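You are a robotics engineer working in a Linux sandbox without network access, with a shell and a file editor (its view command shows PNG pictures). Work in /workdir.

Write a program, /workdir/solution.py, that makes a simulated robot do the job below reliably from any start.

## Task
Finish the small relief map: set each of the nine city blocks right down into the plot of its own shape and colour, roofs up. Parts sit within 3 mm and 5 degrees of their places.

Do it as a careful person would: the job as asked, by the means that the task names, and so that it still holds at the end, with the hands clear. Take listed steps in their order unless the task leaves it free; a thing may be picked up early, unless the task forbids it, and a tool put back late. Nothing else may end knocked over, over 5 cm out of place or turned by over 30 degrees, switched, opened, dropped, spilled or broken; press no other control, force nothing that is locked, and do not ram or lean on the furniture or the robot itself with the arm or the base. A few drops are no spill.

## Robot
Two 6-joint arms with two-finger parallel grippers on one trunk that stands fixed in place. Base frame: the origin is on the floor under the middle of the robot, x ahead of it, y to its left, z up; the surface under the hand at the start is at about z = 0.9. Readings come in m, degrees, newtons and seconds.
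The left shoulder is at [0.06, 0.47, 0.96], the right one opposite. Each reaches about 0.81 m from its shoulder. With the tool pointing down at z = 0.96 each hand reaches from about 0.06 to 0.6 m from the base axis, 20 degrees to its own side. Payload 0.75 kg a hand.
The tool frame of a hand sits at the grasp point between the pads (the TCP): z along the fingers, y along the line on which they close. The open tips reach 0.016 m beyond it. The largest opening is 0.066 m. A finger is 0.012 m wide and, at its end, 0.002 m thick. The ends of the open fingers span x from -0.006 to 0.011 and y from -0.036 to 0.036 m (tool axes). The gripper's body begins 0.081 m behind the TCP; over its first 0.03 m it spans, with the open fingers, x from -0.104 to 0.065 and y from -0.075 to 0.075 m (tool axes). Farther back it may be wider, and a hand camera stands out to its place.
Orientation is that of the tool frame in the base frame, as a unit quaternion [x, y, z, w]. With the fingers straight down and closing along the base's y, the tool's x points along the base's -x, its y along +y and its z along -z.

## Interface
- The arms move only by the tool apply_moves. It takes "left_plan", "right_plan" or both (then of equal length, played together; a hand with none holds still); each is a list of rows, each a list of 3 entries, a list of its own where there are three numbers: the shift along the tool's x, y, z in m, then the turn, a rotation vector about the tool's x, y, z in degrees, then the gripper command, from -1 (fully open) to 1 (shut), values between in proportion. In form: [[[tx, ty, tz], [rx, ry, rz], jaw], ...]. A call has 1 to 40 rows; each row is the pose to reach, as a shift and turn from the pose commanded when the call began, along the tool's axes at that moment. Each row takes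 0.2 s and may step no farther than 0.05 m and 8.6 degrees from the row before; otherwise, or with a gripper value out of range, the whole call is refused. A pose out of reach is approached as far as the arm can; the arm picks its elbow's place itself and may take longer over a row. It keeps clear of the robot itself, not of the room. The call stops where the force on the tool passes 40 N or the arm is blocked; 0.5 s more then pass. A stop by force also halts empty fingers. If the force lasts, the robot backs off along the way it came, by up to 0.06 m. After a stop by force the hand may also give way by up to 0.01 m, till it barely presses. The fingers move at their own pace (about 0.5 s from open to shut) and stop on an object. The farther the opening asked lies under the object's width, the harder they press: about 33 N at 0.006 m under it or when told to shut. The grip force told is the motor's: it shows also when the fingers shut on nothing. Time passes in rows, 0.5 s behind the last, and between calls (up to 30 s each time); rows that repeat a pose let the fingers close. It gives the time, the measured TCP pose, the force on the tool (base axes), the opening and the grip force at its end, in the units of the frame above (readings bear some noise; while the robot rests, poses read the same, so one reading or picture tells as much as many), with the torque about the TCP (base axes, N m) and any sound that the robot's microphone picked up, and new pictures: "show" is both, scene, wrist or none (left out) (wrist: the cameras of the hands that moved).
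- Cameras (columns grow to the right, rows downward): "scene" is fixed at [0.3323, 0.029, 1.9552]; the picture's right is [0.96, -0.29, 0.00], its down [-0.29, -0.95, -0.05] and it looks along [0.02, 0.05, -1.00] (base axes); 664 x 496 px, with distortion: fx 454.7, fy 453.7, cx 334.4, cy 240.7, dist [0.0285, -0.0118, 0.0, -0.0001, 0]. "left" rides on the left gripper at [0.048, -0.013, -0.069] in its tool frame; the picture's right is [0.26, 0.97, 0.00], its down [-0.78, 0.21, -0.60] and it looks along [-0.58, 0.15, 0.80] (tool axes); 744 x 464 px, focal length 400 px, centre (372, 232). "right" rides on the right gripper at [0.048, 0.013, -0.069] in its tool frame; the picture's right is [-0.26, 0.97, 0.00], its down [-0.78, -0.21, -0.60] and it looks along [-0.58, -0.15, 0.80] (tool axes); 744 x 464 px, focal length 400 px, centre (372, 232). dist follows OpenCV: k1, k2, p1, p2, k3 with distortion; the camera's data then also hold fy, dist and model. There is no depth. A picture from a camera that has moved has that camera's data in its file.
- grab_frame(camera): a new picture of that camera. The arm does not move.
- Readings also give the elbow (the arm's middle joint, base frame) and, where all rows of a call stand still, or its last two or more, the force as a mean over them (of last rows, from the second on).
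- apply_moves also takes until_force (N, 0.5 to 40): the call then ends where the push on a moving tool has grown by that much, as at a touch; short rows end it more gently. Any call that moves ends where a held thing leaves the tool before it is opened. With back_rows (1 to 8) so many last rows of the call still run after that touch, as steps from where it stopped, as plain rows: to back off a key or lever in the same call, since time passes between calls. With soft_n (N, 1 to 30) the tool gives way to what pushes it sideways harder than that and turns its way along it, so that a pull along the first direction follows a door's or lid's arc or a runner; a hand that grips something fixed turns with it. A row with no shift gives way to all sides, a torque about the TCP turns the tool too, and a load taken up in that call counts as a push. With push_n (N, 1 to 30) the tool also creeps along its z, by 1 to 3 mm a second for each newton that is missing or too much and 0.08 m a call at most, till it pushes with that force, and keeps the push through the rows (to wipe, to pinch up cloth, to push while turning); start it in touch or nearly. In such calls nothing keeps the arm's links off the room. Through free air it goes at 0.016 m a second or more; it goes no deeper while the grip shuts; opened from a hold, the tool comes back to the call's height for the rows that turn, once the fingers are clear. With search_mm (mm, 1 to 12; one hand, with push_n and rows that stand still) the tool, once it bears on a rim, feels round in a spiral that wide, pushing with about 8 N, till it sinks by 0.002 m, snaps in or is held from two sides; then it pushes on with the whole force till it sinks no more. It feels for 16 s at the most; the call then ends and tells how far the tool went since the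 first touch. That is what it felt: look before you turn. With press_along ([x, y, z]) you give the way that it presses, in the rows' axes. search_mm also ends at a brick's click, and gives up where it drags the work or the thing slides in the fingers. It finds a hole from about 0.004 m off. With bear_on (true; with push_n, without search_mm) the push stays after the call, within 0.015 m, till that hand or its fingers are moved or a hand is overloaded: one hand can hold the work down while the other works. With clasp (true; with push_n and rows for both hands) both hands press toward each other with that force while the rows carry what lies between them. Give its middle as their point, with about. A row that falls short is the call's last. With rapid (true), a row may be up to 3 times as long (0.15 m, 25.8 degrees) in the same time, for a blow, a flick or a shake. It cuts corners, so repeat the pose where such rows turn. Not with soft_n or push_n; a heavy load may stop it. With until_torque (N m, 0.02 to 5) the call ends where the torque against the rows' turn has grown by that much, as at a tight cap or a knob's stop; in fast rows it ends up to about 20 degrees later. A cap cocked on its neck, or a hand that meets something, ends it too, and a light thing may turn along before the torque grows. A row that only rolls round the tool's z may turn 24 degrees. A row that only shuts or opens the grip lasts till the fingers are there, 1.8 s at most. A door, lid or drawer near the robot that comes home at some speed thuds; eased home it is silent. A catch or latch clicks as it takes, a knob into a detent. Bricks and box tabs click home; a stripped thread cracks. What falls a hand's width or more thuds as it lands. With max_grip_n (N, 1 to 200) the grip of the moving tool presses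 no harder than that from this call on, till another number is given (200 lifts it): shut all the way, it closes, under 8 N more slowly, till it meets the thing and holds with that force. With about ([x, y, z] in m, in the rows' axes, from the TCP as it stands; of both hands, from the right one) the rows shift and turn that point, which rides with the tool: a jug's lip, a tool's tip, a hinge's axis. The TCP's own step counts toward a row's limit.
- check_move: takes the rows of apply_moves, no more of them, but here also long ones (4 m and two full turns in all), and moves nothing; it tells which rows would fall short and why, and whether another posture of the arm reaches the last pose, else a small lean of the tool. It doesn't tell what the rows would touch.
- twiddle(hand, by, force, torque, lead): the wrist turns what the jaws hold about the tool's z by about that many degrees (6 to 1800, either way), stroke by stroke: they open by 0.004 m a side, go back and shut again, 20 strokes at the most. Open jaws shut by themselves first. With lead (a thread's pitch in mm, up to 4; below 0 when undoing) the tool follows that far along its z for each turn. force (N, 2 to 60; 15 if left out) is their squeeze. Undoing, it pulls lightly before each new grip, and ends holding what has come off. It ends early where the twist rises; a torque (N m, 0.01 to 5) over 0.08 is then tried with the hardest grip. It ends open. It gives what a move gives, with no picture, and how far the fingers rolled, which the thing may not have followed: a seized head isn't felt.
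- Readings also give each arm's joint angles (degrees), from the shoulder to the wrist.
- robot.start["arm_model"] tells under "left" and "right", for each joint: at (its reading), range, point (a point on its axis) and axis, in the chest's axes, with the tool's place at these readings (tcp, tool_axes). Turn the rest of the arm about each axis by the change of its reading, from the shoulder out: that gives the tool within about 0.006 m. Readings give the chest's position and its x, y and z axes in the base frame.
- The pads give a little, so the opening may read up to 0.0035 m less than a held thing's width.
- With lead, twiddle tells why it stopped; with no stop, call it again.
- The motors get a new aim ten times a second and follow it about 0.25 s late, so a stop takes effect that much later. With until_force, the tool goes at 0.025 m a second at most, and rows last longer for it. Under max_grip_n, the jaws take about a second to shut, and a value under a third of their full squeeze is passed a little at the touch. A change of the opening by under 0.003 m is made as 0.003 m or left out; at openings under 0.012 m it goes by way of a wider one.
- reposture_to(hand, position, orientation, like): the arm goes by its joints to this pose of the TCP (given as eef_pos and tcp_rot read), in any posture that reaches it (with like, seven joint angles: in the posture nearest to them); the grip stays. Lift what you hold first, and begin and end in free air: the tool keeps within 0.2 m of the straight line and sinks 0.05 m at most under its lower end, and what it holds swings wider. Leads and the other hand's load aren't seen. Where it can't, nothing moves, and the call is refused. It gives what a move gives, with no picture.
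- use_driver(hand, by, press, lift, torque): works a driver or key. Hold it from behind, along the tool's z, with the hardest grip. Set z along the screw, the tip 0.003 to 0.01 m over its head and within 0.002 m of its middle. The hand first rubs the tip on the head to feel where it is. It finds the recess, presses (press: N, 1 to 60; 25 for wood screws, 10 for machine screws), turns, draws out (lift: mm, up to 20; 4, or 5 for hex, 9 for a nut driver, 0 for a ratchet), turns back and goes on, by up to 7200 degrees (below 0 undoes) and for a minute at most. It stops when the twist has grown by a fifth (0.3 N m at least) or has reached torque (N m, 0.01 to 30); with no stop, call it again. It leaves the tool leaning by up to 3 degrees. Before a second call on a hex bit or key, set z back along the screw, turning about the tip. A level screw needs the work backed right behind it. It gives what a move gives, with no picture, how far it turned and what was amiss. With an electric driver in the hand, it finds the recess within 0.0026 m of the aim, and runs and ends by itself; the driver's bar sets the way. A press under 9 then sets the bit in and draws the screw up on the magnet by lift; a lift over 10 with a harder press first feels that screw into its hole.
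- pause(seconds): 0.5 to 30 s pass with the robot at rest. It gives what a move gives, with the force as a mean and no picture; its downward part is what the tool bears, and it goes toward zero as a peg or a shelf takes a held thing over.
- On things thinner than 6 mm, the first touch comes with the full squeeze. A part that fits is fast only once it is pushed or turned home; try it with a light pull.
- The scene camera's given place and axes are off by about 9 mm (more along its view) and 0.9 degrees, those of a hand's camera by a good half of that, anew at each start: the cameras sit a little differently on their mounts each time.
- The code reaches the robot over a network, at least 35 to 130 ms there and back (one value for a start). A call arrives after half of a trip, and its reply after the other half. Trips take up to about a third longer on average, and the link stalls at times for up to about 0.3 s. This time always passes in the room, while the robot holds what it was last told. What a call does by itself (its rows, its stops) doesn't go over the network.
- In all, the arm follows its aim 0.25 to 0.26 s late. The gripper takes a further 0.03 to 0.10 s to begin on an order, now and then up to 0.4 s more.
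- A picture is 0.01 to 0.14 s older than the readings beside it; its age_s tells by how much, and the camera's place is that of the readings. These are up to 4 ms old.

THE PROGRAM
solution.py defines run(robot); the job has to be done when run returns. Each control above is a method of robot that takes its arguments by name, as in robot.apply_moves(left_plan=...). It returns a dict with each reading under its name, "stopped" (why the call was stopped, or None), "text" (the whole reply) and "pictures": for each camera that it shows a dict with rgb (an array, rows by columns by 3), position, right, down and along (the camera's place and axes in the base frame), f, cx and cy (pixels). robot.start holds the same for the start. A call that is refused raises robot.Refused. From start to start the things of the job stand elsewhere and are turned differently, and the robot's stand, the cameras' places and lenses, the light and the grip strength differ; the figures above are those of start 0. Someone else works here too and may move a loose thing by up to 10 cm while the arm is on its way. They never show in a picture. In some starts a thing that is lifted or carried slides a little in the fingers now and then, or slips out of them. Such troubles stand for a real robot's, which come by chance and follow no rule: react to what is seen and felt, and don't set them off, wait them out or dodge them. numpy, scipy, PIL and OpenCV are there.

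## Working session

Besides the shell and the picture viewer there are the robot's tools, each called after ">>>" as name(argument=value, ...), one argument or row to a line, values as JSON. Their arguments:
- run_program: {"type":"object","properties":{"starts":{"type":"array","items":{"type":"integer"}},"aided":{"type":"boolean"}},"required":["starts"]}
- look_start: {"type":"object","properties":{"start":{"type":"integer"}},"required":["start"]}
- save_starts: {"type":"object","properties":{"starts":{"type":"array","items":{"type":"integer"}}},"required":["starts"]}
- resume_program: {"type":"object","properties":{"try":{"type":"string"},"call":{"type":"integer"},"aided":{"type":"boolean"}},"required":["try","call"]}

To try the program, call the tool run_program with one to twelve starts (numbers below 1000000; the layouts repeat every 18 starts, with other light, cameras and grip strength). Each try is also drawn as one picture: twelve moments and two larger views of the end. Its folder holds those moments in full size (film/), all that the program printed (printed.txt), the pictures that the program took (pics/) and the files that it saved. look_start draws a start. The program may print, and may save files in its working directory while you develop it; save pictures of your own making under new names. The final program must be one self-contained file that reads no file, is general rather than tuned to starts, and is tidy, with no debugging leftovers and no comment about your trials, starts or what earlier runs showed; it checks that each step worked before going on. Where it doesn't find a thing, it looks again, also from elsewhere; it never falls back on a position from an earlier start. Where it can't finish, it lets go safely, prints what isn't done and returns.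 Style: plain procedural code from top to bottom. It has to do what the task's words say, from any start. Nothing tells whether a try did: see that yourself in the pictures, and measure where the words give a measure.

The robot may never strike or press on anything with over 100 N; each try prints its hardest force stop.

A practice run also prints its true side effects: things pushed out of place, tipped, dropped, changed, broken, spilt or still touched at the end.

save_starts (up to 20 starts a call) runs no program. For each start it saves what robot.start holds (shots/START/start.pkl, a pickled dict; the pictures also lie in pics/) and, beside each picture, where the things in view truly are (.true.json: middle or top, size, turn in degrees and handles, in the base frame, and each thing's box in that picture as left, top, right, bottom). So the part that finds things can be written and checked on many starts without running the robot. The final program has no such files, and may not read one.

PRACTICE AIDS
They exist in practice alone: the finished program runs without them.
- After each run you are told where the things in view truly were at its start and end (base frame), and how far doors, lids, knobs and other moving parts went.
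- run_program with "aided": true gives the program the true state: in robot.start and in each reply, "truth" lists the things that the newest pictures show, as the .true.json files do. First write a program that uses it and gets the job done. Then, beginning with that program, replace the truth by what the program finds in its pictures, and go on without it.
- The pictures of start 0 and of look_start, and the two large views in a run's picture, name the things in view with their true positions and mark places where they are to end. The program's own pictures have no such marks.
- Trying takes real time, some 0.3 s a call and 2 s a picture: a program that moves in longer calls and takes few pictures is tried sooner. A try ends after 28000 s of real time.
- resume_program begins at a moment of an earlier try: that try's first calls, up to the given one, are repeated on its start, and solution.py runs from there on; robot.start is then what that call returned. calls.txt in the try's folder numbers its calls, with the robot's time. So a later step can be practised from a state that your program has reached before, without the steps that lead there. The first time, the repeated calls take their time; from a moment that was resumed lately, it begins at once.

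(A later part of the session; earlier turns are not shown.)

```bash
cd /workdir; ls; ls src dev runs; wc -l src/*; cat src/a_model.py
```

```text
dev
pics
runs
shots
solution.py
src
start0
dev:
blk0.py
blk1.pkl
blk1.py
blkobs.pkl
board0.pkl
board0.py
board1.pkl
board1.py
build.py
cal.pkl
cal2.pkl
cal2.py
finger0.py
kin.py
lib.py
m.png
ml.py
mont.py
mont0.png
mont1.png
mont2.png
rect.py
t.py
t_clut.py
t_fing.py
t_plan.py
t_scene.py
vis.py

runs:
002_start1
003_start7
004_start11
004_start2
004_start3
005_start10
005_start13
006_start0
006_start7
007_start7

src:
a_model.py
b_vision.py
c_motion.py
d_plan.py
e_calib.py
f_see.py
z_dev.py
z_exp1.py
  213 src/a_model.py
  182 src/b_vision.py
  104 src/c_motion.py
  210 src/d_plan.py
   74 src/e_calib.py
   33 src/f_see.py
   25 src/z_dev.py
  103 src/z_exp1.py
  944 total
"""Finish the relief map: set the nine city blocks into their plots.

The scene camera finds the board and the blocks. Each arm is calibrated on the
board, and every grasp and every insertion is aimed with the hand's camera.
Poses are 4 x 4 matrices in metres; angles are in degrees.
"""
import math

import cv2
import numpy as np
from scipy.spatial.transform import Rotation

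HANDS = ('left', 'right')
TABLE = 0.9

# The board and its blocks, in mm about the board's middle.
FRAME = [-105.9, -85.9, 105.9, -85.9, 105.9, 85.9, -105.9, 85.9]
STREET, FLOOR, PLAY = 0.0188, 0.0121, 0.00045
PLOTS = [
    # colour, body height, corners, then height and corners of each roof
    ('grey', 18.3, [-96.1, 43.6, -53.8, 36.5, -24.3, 76.1, -96.1, 76.1],
     [[22.6, -91.7, 47.3, -76.5, 44.7, -67.0, 71.6, -91.8, 71.6],
      [23.6, -73.6, 44.2, -55.7, 41.3, -48.3, 51.2, -69.9, 53.2],
      [21.1, -68.8, 55.9, -46.0, 54.4, -33.2, 71.6, -62.3, 71.5]]),
    ('pink', 20.1, [-44.3, 35.6, 39.1, 28.8, 15.4, 76.1, -14.0, 76.1],
     [[24.9, -36.1, 39.3, -2.3, 36.5, 0.5, 71.6, -11.3, 72.0],
      [24.8, 3.2, 36.1, 31.4, 33.8, 25.6, 48.3, 2.9, 49.9],
      [23.0, 2.9, 53.5, 22.4, 52.4, 12.8, 71.7, 2.6, 71.7]]),
    ('orange', 18.3, [48.7, 28.0, 96.1, 24.5, 96.1, 76.1, 24.7, 76.1],
     [[22.4, 51.5, 32.1, 74.1, 30.2, 65.3, 71.8, 31.6, 71.8],
      [23.0, 77.3, 30.1, 91.8, 29.0, 91.9, 50.2, 73.7, 50.9],
      [21.6, 73.0, 55.0, 91.8, 54.5, 91.8, 71.7, 70.1, 71.8]]),
    ('pink', 20.1, [-96.1, -33.5, -35.7, -26.6, -55.2, 28.4, -96.1, 35.2],
     [[24.3, -91.9, -28.6, -61.8, -25.2, -71.8, 26.7, -91.8, 30.1],
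      [24.4, -57.8, -24.7, -41.7, -22.8, -48.2, -4.6, -62.2, -5.1],
      [23.0, -63.3, 0.2, -49.9, 0.3, -58.5, 24.5, -69.1, 26.2]]),
    ('orange', 18.3, [-27.3, -25.6, 13.6, -21.2, 39.0, 20.5, -46.1, 27.4],
     [[21.3, -24.3, -20.9, -13.4, -19.7, -17.7, 20.7, -39.7, 22.5],
      [21.4, -10.5, -19.4, 11.0, -17.0, 23.2, 2.9, -11.3, 4.1],
      [23.4, -11.5, 8.1, 25.3, 6.4, 31.7, 16.8, -11.9, 20.3]]),
    ('grey', 20.1, [23.9, -20.1, 96.1, -12.4, 96.1, 16.2, 48.3, 19.7],
     [[24.5, 32.3, -14.7, 61.1, -11.6, 70.6, 13.6, 50.5, 15.1],
      [22.0, 66.0, -11.0, 91.5, -8.3, 91.6, 0.6, 69.5, -0.3],
      [24.4, 70.2, 2.1, 91.6, 2.7, 91.6, 12.1, 73.8, 13.4]]),
    ('orange', 18.3, [-96.1, -76.1, -58.6, -76.1, -37.4, -35.1, -96.1, -41.8],
     [[22.9, -91.7, -71.7, -81.5, -71.8, -76.1, -43.9, -91.8, -45.7],
      [22.2, -79.0, -71.8, -61.2, -71.6, -55.2, -60.0, -76.6, -61.2],
      [20.5, -75.8, -58.4, -53.5, -56.8, -45.1, -40.3, -72.3, -43.5]]),
    ('grey', 20.1, [-49.3, -76.1, 33.8, -76.1, 13.5, -29.5, -27.4, -33.9],
     [[22.4, -41.9, -71.8, -11.8, -71.7, -9.3, -36.6, -24.4, -38.3],
      [24.4, -6.1, -71.7, 26.9, -71.5, 19.7, -55.0, -6.2, -55.9],
      [22.2, -6.2, -52.2, 17.9, -51.2, 10.4, -34.3, -6.4, -36.3]]),
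    ('pink', 18.3, [42.8, -76.1, 96.1, -76.1, 96.1, -20.7, 22.1, -28.6],
     [[21.6, 45.7, -71.7, 65.3, -71.6, 55.5, -29.4, 28.5, -32.3],
      [22.1, 69.0, -71.7, 91.7, -71.7, 91.7, -50.7, 65.2, -52.2],
      [22.6, 64.3, -48.0, 91.7, -46.0, 91.7, -25.5, 60.6, -28.8]]),
]
# Hues as log(red / green), log(blue / green), and how far they may stray.
HUES = {'grey': (0.0, 0.0, 0.16), 'pink': (0.5, 0.3, 0.3), 'orange': (0.45, -0.58, 0.28)}

# The arms: joints are azimuth, shoulder, elbow, roll, pitch and turn.
SHOULDERS = {'left': np.array([0.06, 0.47, 0.96]), 'right': np.array([0.06, -0.47, 0.96])}
UPPER_ARM, FOREARM, HAND, CRANK = 0.3059, 0.3, 0.1997, 11.31
JOINT_LOW = np.array([-150, -100, 24, -130, 12, -170])
JOINT_HIGH = np.array([150, 67, 170, 130, 123, 170])
FINGERTIP = np.array([0.00355, 0.0, 0.0154])
OPEN = 0.066


# ---------------------------------------------------------------- geometry

def frame(rotation=np.eye(3), place=(0, 0, 0)):
    T = np.eye(4)
    T[:3, :3] = rotation
    T[:3, 3] = place
    return T


def shift(x, y, z):
    return frame(place=(x, y, z))


def turn(axis, angle):
    i, j = {'x': (1, 2), 'y': (2, 0), 'z': (0, 1)}[axis]
    T = np.eye(4)
    T[i, i] = T[j, j] = math.cos(math.radians(angle))
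    T[j, i] = math.sin(math.radians(angle))
    T[i, j] = -T[j, i]
    return T


def inverse(T):
    return frame(T[:3, :3].T, -T[:3, :3].T @ T[:3, 3])


def apply(T, points):
    return points @ T[:3, :3].T + T[:3, 3]


def twist(vector):
    return frame(Rotation.from_rotvec(vector[3:]).as_matrix(), vector[:3])


def untwist(T):
    return np.r_[T[:3, 3], Rotation.from_matrix(T[:3, :3]).as_rotvec()]


def heading(T):
    return math.degrees(math.atan2(T[1, 0], T[0, 0]))


def lean(T):
    return math.degrees(math.acos(min(T[2, 2], 1.0)))


def lying(x, y, yaw):
    return shift(x, y, TABLE) @ turn('z', yaw)


def unit(vector):
    return vector / (np.linalg.norm(vector, axis=-1, keepdims=True) + 1e-12)


def ring(quad, z):
    corners = np.c_[quad, np.full(len(quad), z)]
    return np.stack([corners, np.roll(corners, -1, 0)], 1)


def prism(quad, bottom, top):
    """The six planes (n, d) of a prism; inside it, n . p < d."""
    sides = unit(np.roll(quad, -1, 0) - quad)
    normals = np.c_[sides[:, 1], -sides[:, 0]]
    return np.vstack([np.c_[normals, np.zeros(4), (normals * quad).sum(1)], [0, 0, 1, top], [0, 0, -1, -bottom]])


def moved(T, solids, grow=0.0):
    normals = solids[..., :3] @ T[:3, :3].T
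    return np.concatenate([normals, (solids[..., 3] + normals @ T[:3, 3] + grow)[..., None]], -1)


def inset(quad, margin):
    planes = prism(quad, 0, 1)[:4]
    return np.array([np.linalg.solve(planes[[i - 1, i], :2], planes[[i - 1, i], 3] - margin) for i in range(4)])


def corners_of(numbers):
    return np.reshape(numbers, (4, 2)) / 1000


# ---------------------------------------------------------------- models

def block_model(colour, height, plot, roofs):
    """A block about the middle of its underside; 'seat' is its place on the board."""
    moments = cv2.moments(np.float32(plot).reshape(4, 2))
    middle = np.array([moments['m10'], moments['m01']]) / moments['m00'] / 1000
    quad, top = inset(corners_of(plot), PLAY) - middle, height / 1000
    roofs = [(corners_of(roof[1:]) - middle, roof[0] / 1000) for roof in roofs]
    uprights = np.stack([ring(quad, 0)[:, 0], ring(quad, top)[:, 0]], 1)
    return dict(colour=colour, quad=quad, top=top, seat=shift(*middle, FLOOR), contrast='any',
                edges=np.concatenate([ring(quad, top), ring(quad, 0), uprights] + [ring(*roof) for roof in roofs]),
                solids=np.array([prism(quad, 0, top)] + [prism(roof, top, z) for roof, z in roofs]),
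                patch=np.c_[np.concatenate([quad * 0.75, (quad + np.roll(quad, 1, 0)) * 0.37, quad * 0.3]), np.full(12, top)])


def board_model():
    """The board about the middle of its underside; the streets lie to the left of every edge."""
    quad = corners_of(FRAME)
    edges = [ring(quad, STREET)] + [ring(corners_of(plot[2])[::-1], STREET) for plot in PLOTS]
    return dict(colour=None, quad=quad, top=STREET, contrast='light', edges=np.concatenate(edges),
                solids=prism(quad, 0, STREET)[None])


def finger_model(width):
    """The ends of the two fingers in the tool frame."""
    edges, solids = [], []
    for side in (1, -1):
        y = width * 500
        outline = np.array([[[-13.8, y + 3.4, -19.6], [-1.35, y, 15.4]], [[-1.35, y, 15.4], [8.45, y, 15.4]],
                            [[8.45, y + 2.05, 15.4], [15.6, y + 17.05, -19.6]]]) * [1, side, 1]
        edges.append(outline[:, ::side])
        inner = [0, -side, -0.099, -y - 1.52]
        solids.append([[0, 0, 1, 15.4], [0, 0, -1, 55], [1, 0, 0.204, 11.59], [-1, 0, 0.356, 6.83], inner,
                       [0, side, 0.429, y + 8.66]])
        solids.append([[0.5, 0, 1, -14], [0, 0, -1, 55], [1, 0, 0, 24], [-1, 0, 0, 2], inner, [0, side, 0, y + 27]])
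    solids = np.array(solids) * [1, 1, 1, 0.001]
    return dict(contrast='dark', edges=np.concatenate(edges) / 1000,
                solids=solids / np.linalg.norm(solids[..., :3], axis=2, keepdims=True))


BLOCKS = [block_model(*plot) for plot in PLOTS]
BOARD = board_model()
NOTHING = np.zeros((0, 6, 4))


def forward(hand, q):
    base = frame(place=SHOULDERS[hand]) @ turn('z', q[0])
    elbow = base @ turn('y', q[1] + CRANK) @ shift(0, 0, UPPER_ARM)
    wrist = elbow @ turn('y', q[2] - CRANK) @ shift(0, 0, FOREARM)
    return wrist @ turn('z', q[3]) @ turn('y', q[4]) @ turn('z', q[5]) @ shift(0, 0, HAND)


def joints(hand, T):
    """Joint angles for a tool pose; beyond its reach the arm is stretched toward it."""
    wrist = T[:3, 3] - HAND * T[:3, 2] - SHOULDERS[hand]
    span = min(math.sqrt(wrist @ wrist), UPPER_ARM + FOREARM - 1e-6)
    azimuth = math.degrees(math.atan2(wrist[1], wrist[0]))
    bend = math.acos((span ** 2 - UPPER_ARM ** 2 - FOREARM ** 2) / (2 * UPPER_ARM * FOREARM))
    rise = math.acos((span ** 2 + UPPER_ARM ** 2 - FOREARM ** 2) / (2 * UPPER_ARM * span))
    shoulder = math.degrees(math.atan2(math.hypot(wrist[0], wrist[1]), wrist[2]) - rise) - CRANK
    elbow = math.degrees(bend) + CRANK
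    M = (turn('z', azimuth) @ turn('y', shoulder + elbow))[:3, :3].T @ T[:3, :3]
    wrist_angles = math.atan2(M[1, 2], M[0, 2]), math.acos(min(M[2, 2], 1.0)), math.atan2(M[2, 1], -M[2, 0])
    return np.array([azimuth, shoulder, elbow, *map(math.degrees, wrist_angles)])
```

```bash
cd /workdir; cat src/b_vision.py src/c_motion.py
```

```text
# ---------------------------------------------------------------- vision

def make_view(picture):
    axes = np.array([picture['right'], picture['down'], picture['along']], float).T
    image = cv2.GaussianBlur(np.asarray(picture['rgb'], np.float32), (0, 0), 0.7)
    return dict(image=image, pose=frame(Rotation.from_matrix(axes).as_matrix(), picture['position']),
                focal=np.array([picture['f'], picture.get('fy', picture['f'])]), fingers=NOTHING,
                centre=np.array([picture['cx'], picture['cy']]) - 0.5, dist=np.array(picture.get('dist', np.zeros(5))))


def project(view, points):
    """Pixels of points given in the camera's frame."""
    rays = points[..., :2] / np.maximum(points[..., 2:], 1e-3)
    k = view['dist']
    if k.any():
        r2 = np.minimum((rays ** 2).sum(-1, keepdims=True), 2.0)
        rays = rays * (1 + r2 * (k[0] + r2 * (k[1] + r2 * k[4])))
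    return rays * view['focal'] + view['centre']


def sample(image, pixels):
    flat = pixels.reshape(-1, 2).astype(np.float32)
    padded = np.pad(flat, ((0, 1024 - len(flat) % 1024), (0, 0))).reshape(-1, 1024, 2)
    values = cv2.remap(image, padded, None, cv2.INTER_LINEAR, borderMode=cv2.BORDER_REPLICATE)
    return values.reshape((-1,) + image.shape[2:])[:len(flat)].reshape(pixels.shape[:-1] + image.shape[2:])


def in_picture(view, pixels):
    return ((pixels > 3) & (pixels < np.array(view['image'].shape[1::-1]) - 4)).all(-1)


def hue_of(rgb):
    logs = np.log(rgb + 4)
    return logs[..., ::2] - logs[..., 1:2]


def likeness(rgb, hue):
    """From 1 where the colour has that hue to -1 where it has not."""
    away = np.linalg.norm(hue_of(rgb) - hue[:2], axis=-1) / hue[2]
    return np.where(rgb.max(-1) > 70, np.clip(3 - 3.2 * away, -1, 1), -1).astype(np.float32)


def hidden(points, solids):
    """Which camera-frame points lie in or behind one of the convex solids."""
    slope = np.einsum('pi,sfi->psf', points, solids[..., :3])
    t = solids[..., 3] / np.where(np.abs(slope) < 1e-12, 1e-12, slope)
    return (np.where(slope < 0, t, 0).max(2) < np.minimum(np.where(slope >= 0, t, 1).min(2), 1)).any(1)


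def edge_points(view, model, T, others, step):
    """Points in sight on the model's edges, with their directions, for the camera-frame pose T."""
    starts, sides = model['edges'][:, 0], model['edges'][:, 1] - model['edges'][:, 0]
    counts = np.maximum((np.linalg.norm(sides, axis=1) / step).astype(int), 1)
    edge = np.repeat(np.arange(len(starts)), counts)
    part = (np.arange(len(edge)) - np.repeat(np.cumsum(counts) - counts, counts) + 1) / (counts[edge] + 1)
    points = starts[edge] + part[:, None] * sides[edge]
    seen = apply(T, points)
    solids = np.concatenate([moved(T, model['solids'], -0.0002), others])
    keep = in_picture(view, project(view, seen)) & ~hidden(seen, solids)
    return points[keep], unit(sides[edge[keep]])


def cross_directions(view, T, points, directions):
    pixels = project(view, apply(T, points))
    along = unit(project(view, apply(T, points + 0.0005 * directions)) - pixels)
    return pixels, np.c_[-along[:, 1], along[:, 0]]


def find_edges(view, contrast, pixels, normals, reach):
    """The likeliest edge across each pixel: how far off it lies and how sharp it is."""
    steps = np.arange(-reach - 2, reach + 3)
    sideways = np.array([-1.5, 0, 1.5])[:, None] * (normals @ [[0, -1], [1, 0]])[:, None, None]
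    profile = sample(view['image'], pixels[:, None, None] + steps[:, None, None] * normals[:, None, None] + sideways).mean(2)
    if contrast == 'light':
        profile = -profile.min(2, keepdims=True)
    if contrast == 'dark':
        profile = -60 * np.log(profile.max(2, keepdims=True) + 10)
    slope = (profile[:, 2:] - profile[:, :-2]) / 2
    slope = np.linalg.norm(slope, axis=2) / 1.5 if contrast == 'any' else slope[..., 0]
    middle, steps = slope[:, 1:-1], steps[2:-2]
    peak = (middle >= slope[:, :-2]) & (middle >= slope[:, 2:])
    merit = peak * np.sqrt(np.maximum(middle, 0)) * np.exp(-0.5 * (steps / reach) ** 2)
    best, row = merit.argmax(1), np.arange(len(slope))
    a, b, c = slope[row, best], slope[row, best + 1], slope[row, best + 2]
    offsets = steps[best] + np.clip(0.5 * (a - c) / np.minimum(a - 2 * b + c, -1e-6), -0.5, 0.5)
    return offsets, np.where(merit[row, best] > 0, b, 0)


def doubt(mm, degrees):
    """Information matrix of a pose that is known so well."""
    return np.diag(1 / np.r_[np.ones(3) * mm / 1000, np.radians(np.ones(3) * degrees)] ** 2)


def fit(view, model, pose, prior, slack=0.003, others=NOTHING):
    """Draw a pose onto the picture's edges. Returns it with the share of edges that agree."""
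    to_camera = inverse(view['pose'])
    start = T = to_camera @ pose
    others = np.concatenate([view['fingers'], moved(to_camera, others, 0.0005)])
    pixel = max(np.linalg.norm(T[:3, 3]), 0.06) / view['focal'][0]
    first = max(slack / pixel, 2.0)
    for reach in np.geomspace(first, 2, 3 + int(2 * math.log2(first / 2))).round().astype(int):
        points, directions = edge_points(view, model, T, others, min(5 * pixel, 0.004))
        if len(points) < 15:
            return pose, 0.0
        pixels, normals = cross_directions(view, T, points, directions)
        offsets, sharpness = find_edges(view, model['contrast'], pixels, normals, reach)
        targets, scale = pixels + offsets[:, None] * normals, max(reach / 3, 0.7)
        for _ in range(4):
            seen = apply(T, points)
            errors = ((targets - project(view, seen)) * normals).sum(1)
            weights = 0.1 * np.clip(sharpness / 6, 0, 1) ** 2 / (1 + (errors / scale) ** 2) ** 2 / scale ** 2
            gain = normals * view['focal'] / seen[:, 2:]
            gain = np.c_[gain, -(gain * seen[:, :2]).sum(1) / seen[:, 2]] @ T[:3, :3]
            jacobian = np.c_[gain, np.cross(points, gain)]
            pull = jacobian.T @ (weights * errors) + prior @ untwist(inverse(T) @ start)
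            T = T @ twist(np.linalg.solve(jacobian.T @ (jacobian * weights[:, None]) + prior, pull))
    return view['pose'] @ T, float(np.mean(np.clip(sharpness / 3, 0, 1) / (1 + (errors / 1.0) ** 4)))


def plane_grid(half_x, half_y, cell, z):
    x, y = np.meshgrid(np.arange(-half_x, half_x + 1) * cell, np.arange(-half_y, half_y + 1) * cell)
    return np.dstack([x, y, np.full(x.shape, z)])


def search(view, model, pose, span, yaws, cell, count=1):
    """The best matches among the poses that are shifted and turned in the plane of the given one."""
    T = inverse(view['pose']) @ pose
    radius = int(np.linalg.norm(model['quad'], axis=1).max() / cell) + 8
    spans = (np.ones(2) * span / cell).astype(int)
    seen = apply(T, plane_grid(*(spans + radius), cell, model['top']))
    pixels = project(view, seen)
    blur = 0.4 * cell * view['focal'][0] / np.linalg.norm(T[:3, 3])
    flat = sample(cv2.GaussianBlur(view['image'], (0, 0), blur), pixels)
    usable = cv2.erode(np.uint8(in_picture(view, pixels) & (flat.max(2) > 60)), np.ones((3, 3)))
    slope = (cv2.Sobel(flat, cv2.CV_32F, 1, 0) + 1j * cv2.Sobel(flat, cv2.CV_32F, 0, 1)) / 8
    if model['colour']:
        field = (slope ** 2).mean(2)
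        field, hue = field / (np.abs(field) + 40), likeness(flat, HUES[model['colour']])
    else:
        field = np.take_along_axis(slope, flat.argmin(2)[..., None], 2)[..., 0]
        field, hue = field / (np.abs(field) + 5), np.zeros(flat.shape[:2])
    layers = cv2.GaussianBlur(np.float32(np.dstack([field.real, field.imag, hue]) * usable[..., None]), (0, 0), 0.7)
    eye = inverse(T)[:3, 3]
    best, best_yaw = np.full(2 * spans[::-1] + 1, -9.0), np.zeros(2 * spans[::-1] + 1)
    for yaw in yaws:
        points, directions = edge_points(view, model, T @ turn('z', yaw), NOTHING, 1.5 * cell)
        level = directions[:, 2] == 0
        points, directions = apply(turn('z', yaw), points[level]), apply(turn('z', yaw), directions[level])
        points = eye + (points - eye) * ((model['top'] - eye[2]) / (points[:, 2:] - eye[2]))
        across = (1j * directions[:, 0] - directions[:, 1]) ** (2 if model['colour'] else 1)
        marks = np.c_[across.real, across.imag, np.zeros(len(points))] / max(len(points), 1)
        if model['colour']:
            points = np.r_[points, apply(turn('z', yaw), model['patch'])]
            marks = np.r_[marks, np.tile([0, 0, 0.4 / len(model['patch'])], (len(model['patch']), 1))]
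        column, row = np.clip((points[:, :2] / cell).round().astype(int) + radius, 0, 2 * radius).T
        template = np.zeros((2 * radius + 1, 2 * radius + 1, 3), np.float32)
        np.add.at(template, (row, column), marks)
        scores = cv2.matchTemplate(layers, template, cv2.TM_CCORR)
        best, best_yaw = np.maximum(best, scores), np.where(scores > best, yaw, best_yaw)
    rows, columns = np.nonzero(best >= cv2.dilate(best, np.ones((7, 7))))
    order = np.argsort(-best[rows, columns])[:count]
    return [(best[r, c], pose @ shift((c - spans[0]) * cell, (r - spans[1]) * cell, 0) @ turn('z', best_yaw[r, c]))
            for r, c in zip(rows[order], columns[order])]


def scan(view, model, pose, moves, gap):
    """The given world-frame moves of a pose, ordered by how well the model's edges then match."""
    to_camera = inverse(view['pose'])
    points, directions = edge_points(view, model, to_camera @ pose, view['fingers'], 0.004)
    _, normals = cross_directions(view, to_camera @ pose, points, directions)
    poses = to_camera @ moves @ pose
    pixels = project(view, np.einsum('mij,pj->mpi', poses[:, :3, :3], points) + poses[:, None, :3, 3])
    if model['contrast'] == 'dark':
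        image = cv2.GaussianBlur(np.clip(view['image'].max(2), 50, 110), (0, 0), 0.7 * gap)
        scores = sample(image, pixels - gap * normals) - sample(image, pixels + gap * normals)
    else:
        image = cv2.GaussianBlur(view['image'], (0, 0), 0.5 * gap)
        step = np.linalg.norm(sample(image, pixels - gap * normals) - sample(image, pixels + gap * normals), axis=-1)
        scores = step / (step + 25) * in_picture(view, pixels)
    return moves[np.argsort(-scores.sum(1))] @ pose


# ---------------------------------------------------------------- motion
# 'rig' holds the robot, its last reply and what is known of each arm. Poses are
# true ones: the joint offsets turn them into readings and back.

def make_rig(robot):
    rig = dict(robot=robot, reply=robot.start)
    for hand in HANDS:
        read = read_pose(rig, hand)
        mount = inverse(read) @ make_view(robot.start['pictures'][hand])['pose']
        rig[hand] = dict(command=read, offsets=np.zeros(6), mount=mount, opening=OPEN)
    return rig


def read_pose(rig, hand):
    return frame(Rotation.from_quat(rig['reply'][hand + '_tcp_rot']).as_matrix(), rig['reply'][hand + '_eef_pos'])


def tool_pose(rig, hand):
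    return forward(hand, joints(hand, read_pose(rig, hand)) + rig[hand]['offsets'])


def aim_of(rig, hand):
    return forward(hand, joints(hand, rig[hand]['command']) + rig[hand]['offsets'])


def raised(pose, height):
    return shift(0, 0, height) @ pose


def spin_between(hand, start, goal):
    """The turn about the upright from start to goal, by the way that the wrist's joint allows."""
    change = joints(hand, goal) - joints(hand, start)
    rough = change[0] - change[5]
    spin = heading(goal @ turn('z', 90)) - heading(start @ turn('z', 90))
    return rough + (spin - rough + 180) % 360 - 180


def line(start, goal, spin=0.0, step=0.03):
    """Poses from start to goal, one for each row."""
    rest = untwist(inverse(turn('z', spin) @ start) @ goal)[3:]
    way = goal[:3, 3] - start[:3, 3]
    count = 1 + int(max(np.linalg.norm(way) / step, (abs(spin) + math.degrees(np.linalg.norm(rest))) / (240 * step)))
    return [frame((turn('z', spin * part) @ start @ twist(np.r_[0, 0, 0, rest * part]))[:3, :3], start[:3, 3] + way * part)
            for part in np.arange(1, count + 1) / count]


def play(rig, hand, path, **options):
    """Send poses to one arm. Returns whether it went through them all."""
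    arm = rig[hand]
    jaw = float(np.clip(1 - 2 * arm['opening'] / OPEN, -1, 1))
    commands = [arm['command']]
    for pose in path:
        command = forward(hand, joints(hand, pose) - arm['offsets'])
        commands += line(commands[-1], command, step=0.035)
    for first in range(1, len(commands), 40):
        batch = commands[first:first + 40]
        steps = [untwist(inverse(arm['command']) @ command) for command in batch]
        rows = [[step[:3].tolist(), np.degrees(step[3:]).tolist(), jaw] for step in steps]
        rig['reply'] = rig['robot'].apply_moves(**{hand + '_plan': rows}, **options)
        if rig['reply']['stopped'] or 'out of reach' in rig['reply']['text']:
            arm['command'] = read_pose(rig, hand)
            return False
        arm['command'] = batch[-1]
    return True


def go(rig, hand, goals, step=0.03, **options):
    path = [aim_of(rig, hand)]
    for goal in goals:
        path += line(path[-1], goal, step=step)
    return play(rig, hand, path[1:] + path[-1:], **options)


def nudge(rig, hand, goals, step=0.03, **options):
    """Like go, but the command keeps the lead that it has over the arm."""
    lead = inverse(tool_pose(rig, hand)) @ aim_of(rig, hand)
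    return go(rig, hand, [goal @ lead for goal in goals], step, **options)


def settle(rig, hand, goal, points, across, upright, tries=10):
    """Creep up on the goal till the given tool-frame points lie that near their places."""
    for _ in range(tries):
        now = tool_pose(rig, hand)
        errors = apply(goal, points) - apply(now, points)
        if np.linalg.norm(errors[:, :2], axis=1).max() < across and abs(errors[:, 2].mean()) < upright:
            return True
        if not nudge(rig, hand, [now @ twist(0.8 * untwist(inverse(now) @ goal))]):
            return False
    return False


def set_opening(rig, hand, opening, **options):
    rig[hand]['opening'] = min(opening, OPEN)
    play(rig, hand, [aim_of(rig, hand)] * 3, **options)


def look(rig, hand):
    play(rig, hand, [aim_of(rig, hand)], show='wrist')
    view = make_view(rig['reply']['pictures'][hand])
    view['pose'] = tool_pose(rig, hand) @ rig[hand]['mount']
    view['fingers'] = moved(inverse(rig[hand]['mount']), finger_model(rig['reply'][hand + '_width'])['solids'], 0.001)
    return view
```

```bash
cd /workdir; cat src/d_plan.py src/e_calib.py src/f_see.py
```

```text
# ---------------------------------------------------------------- planning
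# 'world' holds the board's pose, the poses of the blocks that are not yet set,
# the set of those that are, and maps of the table.

def box_points(xs, ys, zs):
    return np.array([[x, y, z] for x in xs for y in ys for z in zs]) / 1000


HAND_POINTS = np.concatenate([
    box_points((-104, -80, -55), (-23, 0, 23), (-90, -135)), box_points((-32, 0, 32), (-76, -40, 0, 40, 76), (-78, -115)),
    box_points((35, 65), (-28, 0, 28), (-58, -95)), box_points((-20, 20), (-55, -30, 30, 55), (-40,)),
    box_points((-40, 40), (-40, 40), (-160, -210))])
TILTS = (20, 10, 0, -10, -20, -28, -35, -40)
GRIP_DEPTH = 0.009
MAP_CELL = 0.004
MAP_POINTS = plane_grid(150, 210, MAP_CELL, TABLE) + [0.45, 0, 0]


def pointing(place, yaw, tilt):
    """A tool pose with the fingers down; a negative tilt makes the camera look more steeply."""
    return frame(place=place) @ turn('z', yaw) @ turn('y', 180 - tilt)


def grasps_of(block):
    """Tool poses on the pair of sides that is nearest to parallel and fits between the fingers."""
    sides, choices = block['solids'][0, :4], []
    for a, b in (sides[[0, 2]], sides[[1, 3]]):
        across = unit(a[:2] - b[:2])
        reach_a, reach_b = a[3] / (a[:2] @ across), b[3] / (b[:2] @ across)
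        if reach_a - reach_b < OPEN - 0.011:
            choices.append((a[:2] @ b[:2], reach_a - reach_b, across * (reach_a + reach_b) / 2, across))
    _, width, middle, across = min(choices, key=lambda choice: choice[0])
    yaw, grasps = math.degrees(math.atan2(-across[0], across[1])), []
    for flip in (0, 180):
        for tilt in TILTS:
            height = block['top'] - GRIP_DEPTH + 0.004 * abs(math.sin(math.radians(tilt)))
            pose = pointing([*middle, height], yaw + flip, tilt) @ shift(*-FINGERTIP)
            grasps.append(dict(pose=pose, width=width, tilt=tilt, cost=((tilt + 8) / 25) ** 2))
    return grasps


GRASPS = [grasps_of(block) for block in BLOCKS]


def map_cells(points):
    cells = ((points[:, :2] - MAP_POINTS[0, 0, :2]) / MAP_CELL).round().astype(np.int32)
    return np.clip(cells, 0, np.array(MAP_POINTS.shape[1::-1]) - 1)


def disc(radius):
    return cv2.getStructuringElement(cv2.MORPH_ELLIPSE, (2 * radius + 1, 2 * radius + 1))


def things(world, but=None):
    """(model, pose) of the board and of every block whose place is known."""
    poses = {**world['loose'], **{index: world['board'] @ BLOCKS[index]['seat'] for index in world['seated']}}
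    return [(BOARD, world['board'])] + [(BLOCKS[index], pose) for index, pose in poses.items() if index != but]


def solids_of(world, but=None):
    return np.concatenate([NOTHING] + [moved(pose, model['solids']) for model, pose in things(world, but)[1:]])


def map_known(world, but=None):
    """Heights of the board and the blocks."""
    heights = np.zeros(MAP_POINTS.shape[:2], np.float32)
    for model, pose in things(world, but):
        corners = apply(pose, model['edges'][:, 0])
        patch = cv2.fillConvexPoly(np.zeros_like(heights), cv2.convexHull(map_cells(corners)), corners[:, 2].max() - TABLE)
        heights = np.maximum(heights, patch)
    world['known'] = cv2.dilate(heights, disc(1))


def map_clutter(world, view):
    """From the scene picture: where the table is bare, and how high other things on it may reach."""
    image, to_camera = view['image'], inverse(view['pose'])
    around = np.concatenate([np.linspace(*side, 30) for side in ring(inset(BOARD['quad'], -0.03), 0)])
    hue = np.r_[np.median(hue_of(sample(image, project(view, apply(to_camera @ world['board'], around)))), 0), 0.15]
    like_table = likeness(image, hue)
    table = cv2.morphologyEx(np.uint8(like_table > 0), cv2.MORPH_OPEN, disc(4))
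    top = cv2.fillConvexPoly(np.zeros_like(table), cv2.convexHull(cv2.findNonZero(table)), 1)
    logs = np.log(image + 20)
    sharp = np.hypot(cv2.Sobel(logs, cv2.CV_32F, 1, 0), cv2.Sobel(logs, cv2.CV_32F, 0, 1)).max(2) > 0.32
    paper = (likeness(image, HUES['grey']) > -0.5) & (image.min(2) > np.median(image[table > 0].max(1)))
    ours = np.zeros_like(table)
    for model, pose in things(world):
        cv2.fillConvexPoly(ours, cv2.convexHull(np.int32(project(view, apply(to_camera @ pose, model['edges'][:, 0])))), 1)
    ours = cv2.dilate(ours, disc(9))
    busy = np.uint8(sharp | ~((like_table > -0.9) | paper)) & cv2.erode(top, disc(3)) & (1 - ours)
    _, labels, stats, _ = cv2.connectedComponentsWithStats(busy)
    busy &= stats[labels, cv2.CC_STAT_AREA] > 80
    solid = cv2.morphologyEx(cv2.morphologyEx(busy, cv2.MORPH_CLOSE, disc(14)), cv2.MORPH_OPEN, disc(6))
    standing, heights = 1, np.zeros(MAP_POINTS.shape[:2], np.float32)
    for z in np.arange(0.02, 0.2, 0.02):
        standing &= sample(solid, project(view, apply(to_camera, MAP_POINTS + [0, 0, z])))
        heights += 0.022 * standing
    world['clutter'] = cv2.dilate(heights, disc(4))
    pixels = project(view, apply(to_camera, MAP_POINTS))
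    world['bare'] = sample(top & (1 - (solid | busy)), pixels) & in_picture(view, pixels)


def strain(rig, hand, pose):
    """How near the arm is to its limits in this pose; infinite beyond them."""
    q = joints(hand, pose) - rig[hand]['offsets']
    room = np.minimum(q - JOINT_LOW, JOINT_HIGH - q)
    return math.inf if room.min() < 0 else float((np.maximum(1 - room / [10, 10, 22, 40, 14, 10], 0) ** 2).sum() * 2)


def hindrance(world, pose):
    """Infinite where the hand's body meets the table, the board or a block; high where it may meet something else."""
    points = apply(pose, HAND_POINTS)
    column, row = map_cells(points).T
    heights = points[:, 2] - TABLE
    if (heights < world['known'][row, column] + 0.008).any():
        return math.inf
    return 1.5 * float((heights < world['clutter'][row, column]).sum())


def work_cost(rig, world, hand, pose):
    """What it takes to work at this pose and to come to it from above."""
    cost = max(strain(rig, hand, pose), strain(rig, hand, raised(pose, 0.04)))
    return cost + hindrance(world, pose) if cost < math.inf else cost


def standpoints(rig, world, hand, point, distance):
    """Tool poses from which the camera sees the point between the fingers, the best first."""
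    sight = apply(rig[hand]['mount'], np.array([0, -0.15 * distance, distance]))
    poses = [((tilt + 35) / 40, pointing(point, yaw, tilt) @ shift(*-sight))
             for yaw in range(0, 360, 20) for tilt in (10, -5, -20, -35)]
    costs = [(cost + strain(rig, hand, pose) + hindrance(world, pose), pose) for cost, pose in poses]
    return sorted([entry for entry in costs if entry[0] < math.inf], key=lambda entry: entry[0])


def swing(rig, hand, start, goal):
    """Poses from start to goal with the joints turning evenly, but never sagging on the way."""
    q0, q1 = joints(hand, start), joints(hand, goal)
    parts = np.linspace(0, 1, 2 + int(np.abs(q1 - q0).max() / 4.5))[1:]
    poses = [forward(hand, q0 + (q1 - q0) * part) for part in parts]
    return [raised(pose, max(start[2, 3] + (goal[2, 3] - start[2, 3]) * part - pose[2, 3], 0)) for part, pose in zip(parts, poses)]


def route(rig, world, hand, start, goal, level):
    """Poses from start to goal, within reach and clear of things; if level, a held block does not lean on the way."""
    spin, best = spin_between(hand, start, goal), (math.inf, None)
    middle = (start[:3, 3] + goal[:3, 3]) / 2
    ways = [(0.0, [(goal, spin)])]
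    for radius in (0.43, 0.36, 0.5):
        for rise in (0.0, 0.06, 0.14):
            via = np.r_[SHOULDERS[hand][:2] + radius * unit(middle[:2] - SHOULDERS[hand][:2]), middle[2] + rise]
            before, after = frame(start[:3, :3], via), frame(goal[:3, :3], via)
            ways.append((1 + 20 * rise, [(frame((turn('z', spin / 2) @ start)[:3, :3], via), spin / 2), (goal, spin / 2)]))
            ways.append((1.5 + 20 * rise, [(before, 0), (after, spin), (goal, 0)]))
    for cost, legs in sorted(ways, key=lambda way: way[0]):
        if cost > best[0]:
            break
        path = [start]
        for pose, part in legs:
            path += line(path[-1], pose, part) if level else swing(rig, hand, path[-1], pose)
        q = np.array([joints(hand, pose) - rig[hand]['offsets'] for pose in path])
        cost += 20 * max(np.maximum(JOINT_LOW - q, q - JOINT_HIGH).max() - 2, 0) + max(np.abs(np.diff(q, axis=0)).max() - 20, 0)
        cost += max(min(hindrance(world, pose), 40) for pose in path[1:])
        best = min(best, (cost, path[1:]), key=lambda entry: entry[0])
    return best[1]


def travel(rig, world, hand, goal, level=False, height=0.985):
    """Up to the height, across, and down to the goal."""
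    start = aim_of(rig, hand)
    first, last = (raised(pose, max(height - pose[2, 3], 0)) for pose in (start, goal))
    return play(rig, hand, line(start, first) + route(rig, world, hand, first, last, level) + line(last, goal) + [goal])


def park(rig, world, hand):
    travel(rig, world, hand, pointing([0.2, 1.06 * SHOULDERS[hand][1], 1.15], 0, 0))


def grasp_costs(rig, world, index, pose, allowed=None):
    """Cost of each (hand, grasp number) with the block at this pose."""
    allowed = allowed or [(hand, number) for hand in HANDS for number in range(len(GRASPS[index]))]
    costs = {(hand, number): work_cost(rig, world, hand, pose @ GRASPS[index][number]['pose']) for hand, number in allowed}
    return {key: cost + GRASPS[index][key[1]]['cost'] for key, cost in costs.items() if cost < math.inf}


def cheapest(first, second):
    return min([(first[key] + second[key], key) for key in first if key in second], default=(math.inf, None))


def plan_block(rig, world, index):
    """(cost, hand, grasp, where to put the block down on the way or None) for the next carry of a block."""
    map_known(world, but=index)
    picks = grasp_costs(rig, world, index, world['loose'][index])
    places = grasp_costs(rig, world, index, world['board'] @ BLOCKS[index]['seat'])
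    cost, key = cheapest(picks, places)
    best = (cost, key, None)
    if picks and places and cost > 4 + min(picks.values()) + min(places.values()):
        free = cv2.distanceTransform(np.uint8(world['bare'] & (world['known'] == 0)), cv2.DIST_L2, 5) * MAP_CELL
        spots = MAP_POINTS[::4, ::4][free[::4, ::4] > np.linalg.norm(BLOCKS[index]['quad'], axis=1).max() + 0.012]
        hands = [min(costs, key=costs.get)[0] for costs in (picks, places)]
        far = np.max([np.abs(np.linalg.norm(spots[:, :2] - SHOULDERS[hand][:2], axis=1) - 0.43) for hand in hands], 0)
        for x, y, _ in spots[np.argsort(far)[:10]]:
            for yaw in range(0, 360, 20):
                pose = lying(x, y, yaw)
                costs = grasp_costs(rig, world, index, pose, list({**picks, **places}))
                cost, key = cheapest(picks, costs)
                cost += 4 + cheapest(costs, places)[0]
                best = min(best, (cost, key, pose), key=lambda entry: entry[0])
    cost, key, stop = best
    return (cost, key[0], GRASPS[index][key[1]], stop) if key else (math.inf, None, None, None)


# ---------------------------------------------------------------- calibration

def fit_fingers(view, mount, width):
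    """The camera's true place on the hand, from the outline of the fingers."""
    model, view = finger_model(width), dict(view, pose=mount, fingers=NOTHING)
    moves = np.array([shift(*way) for way in np.mgrid[-18:19:1.5, -18:19:1.5, -24:25:3].reshape(3, -1).T / 1000])
    pose, support = fit(view, model, scan(view, model, np.eye(4), moves, 4)[0], doubt(5, 0.3))
    return inverse(pose) @ mount, support


def about_tips(angles):
    return shift(*FINGERTIP) @ twist(np.r_[0, 0, 0, np.radians(angles)]) @ shift(*-FINGERTIP)


def solve_offsets(sightings, board):
    """From (hand, joints read, board seen from the tool): for each arm six joint offsets and three
    angles of its camera; the board's pose; and the worst miss that remains, in standard deviations."""
    def place(x):
        return board @ shift(*x[18:21] / 1000) @ turn('z', x[21])

    def misses(x):
        out = [x / ([2.5] * 6 + [0.5] * 3 + [2.5] * 6 + [0.5] * 3 + [15, 15, 1.5, 1])]
        for hand, q, seen in sightings:
            own = x[9 * HANDS.index(hand):][:9]
            found = forward(hand, q + own[:6]) @ about_tips(own[6:]) @ seen
            out.append(untwist(inverse(place(x)) @ found) / np.repeat([0.0008, 0.004], 3))
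        return np.concatenate(out)

    x = np.zeros(22)
    for _ in range(4):
        miss = misses(x)
        jacobian = np.array([(misses(x + 0.001 * step) - miss) / 0.001 for step in np.eye(22)]).T
        x -= np.linalg.lstsq(jacobian, miss, rcond=None)[0]
    return dict(zip(HANDS, (x[:9], x[9:18]))), place(x), np.abs(misses(x)[22:]).max()


def calibrate(rig, world):
    """Each hand looks at the board from several sides. Returns whether the views agree."""
    sightings = []
    for hand in HANDS:
        arm, used, mounts, seen = rig[hand], [], [], []
        middle = world['board'][:3, 3] + 0.04 * unit(SHOULDERS[hand] - world['board'][:3, 3])
        for distance in (0.3, 0.2, 0.26, 0.2, 0.24):
            def merit(entry):
                q = joints(hand, entry[1])
                return entry[0] - min([np.linalg.norm((q - other) * [1, 1, 1, 1, 1, 0.5]) for other in used], default=0) / 20
            choices = standpoints(rig, world, hand, middle, distance)
            if not choices:
                continue
            pose = min(choices, key=merit)[1]
            used.append(joints(hand, pose))
            travel(rig, world, hand, pose)
            view = look(rig, hand)
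            mounts.append(fit_fingers(view, arm['mount'], rig['reply'][hand + '_width']))
            _, start = search(view, BOARD, world['board'], 0.07, range(-12, 13, 2), 0.002)[0]
            board, support = fit(view, BOARD, start, doubt(20, 6), 0.01)
            if support > 0.75:
                seen.append((joints(hand, read_pose(rig, hand)), inverse(view['pose']) @ board))
        park(rig, world, hand)
        mount, support = max(mounts, key=lambda entry: entry[1], default=(None, 0))
        if support < 0.6 or len(seen) < 2:
            return False
        arm['mount'] = mount
        sightings += [(hand, q, mount @ board) for q, board in seen]
    found, board, worst = solve_offsets(sightings, world['board'])
    note('calibration', found, worst, len(sightings))
    if worst > 5:
        return False
    for hand in HANDS:
        rig[hand].update(offsets=found[hand][:6], mount=about_tips(found[hand][6:]) @ rig[hand]['mount'])
    world['board'] = board
    return True


# ---------------------------------------------------------------- finding things

SLIPS = np.array([shift(*FINGERTIP) @ shift(x, 0, z) @ turn('y', angle) @ shift(*-FINGERTIP)
                  for x in np.arange(-0.02, 0.021, 0.002) for z in np.arange(-0.01, 0.011, 0.002) for angle in range(-24, 25, 4)])


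def best_fit(view, model, starts, prior, others, good=0.9):
    """Fit from each start in turn, till one is good."""
    best = (None, -1.0)
    for start in starts:
        best = max(best, fit(view, model, start, prior, others=others), key=lambda entry: entry[1])
        if best[1] > good:
            break
    return best


def see_held(view, world, index, tool, held):
    """The pose of the block in the fingers, even if it has slid."""
    block, streets = BLOCKS[index], moved(world['board'], BOARD['solids'], -0.0007)
    starts = scan(view, block, tool @ held, tool @ SLIPS @ inverse(tool), 5)
    return best_fit(view, block, [tool @ held, *starts[:6]], doubt(3, 5), streets, 0.88)


def see_board(view, world, others):
    """The board as this picture shows it; the world keeps it lying flat."""
    found = search(view, BOARD, world['board'], 0.02, np.arange(-6, 6.1, 1.5), 0.0015, 2)
    starts = [world['board']] + [pose for _, pose in found]
    board, support = best_fit(view, BOARD, starts, doubt([4, 4, 0.8], [0.3, 0.3, 2]), others, 0.96)
    if support > 0.7:
        world['board'] = shift(*board[:2, 3], world['board'][2, 3]) @ turn('z', heading(board))
    return board, support
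```

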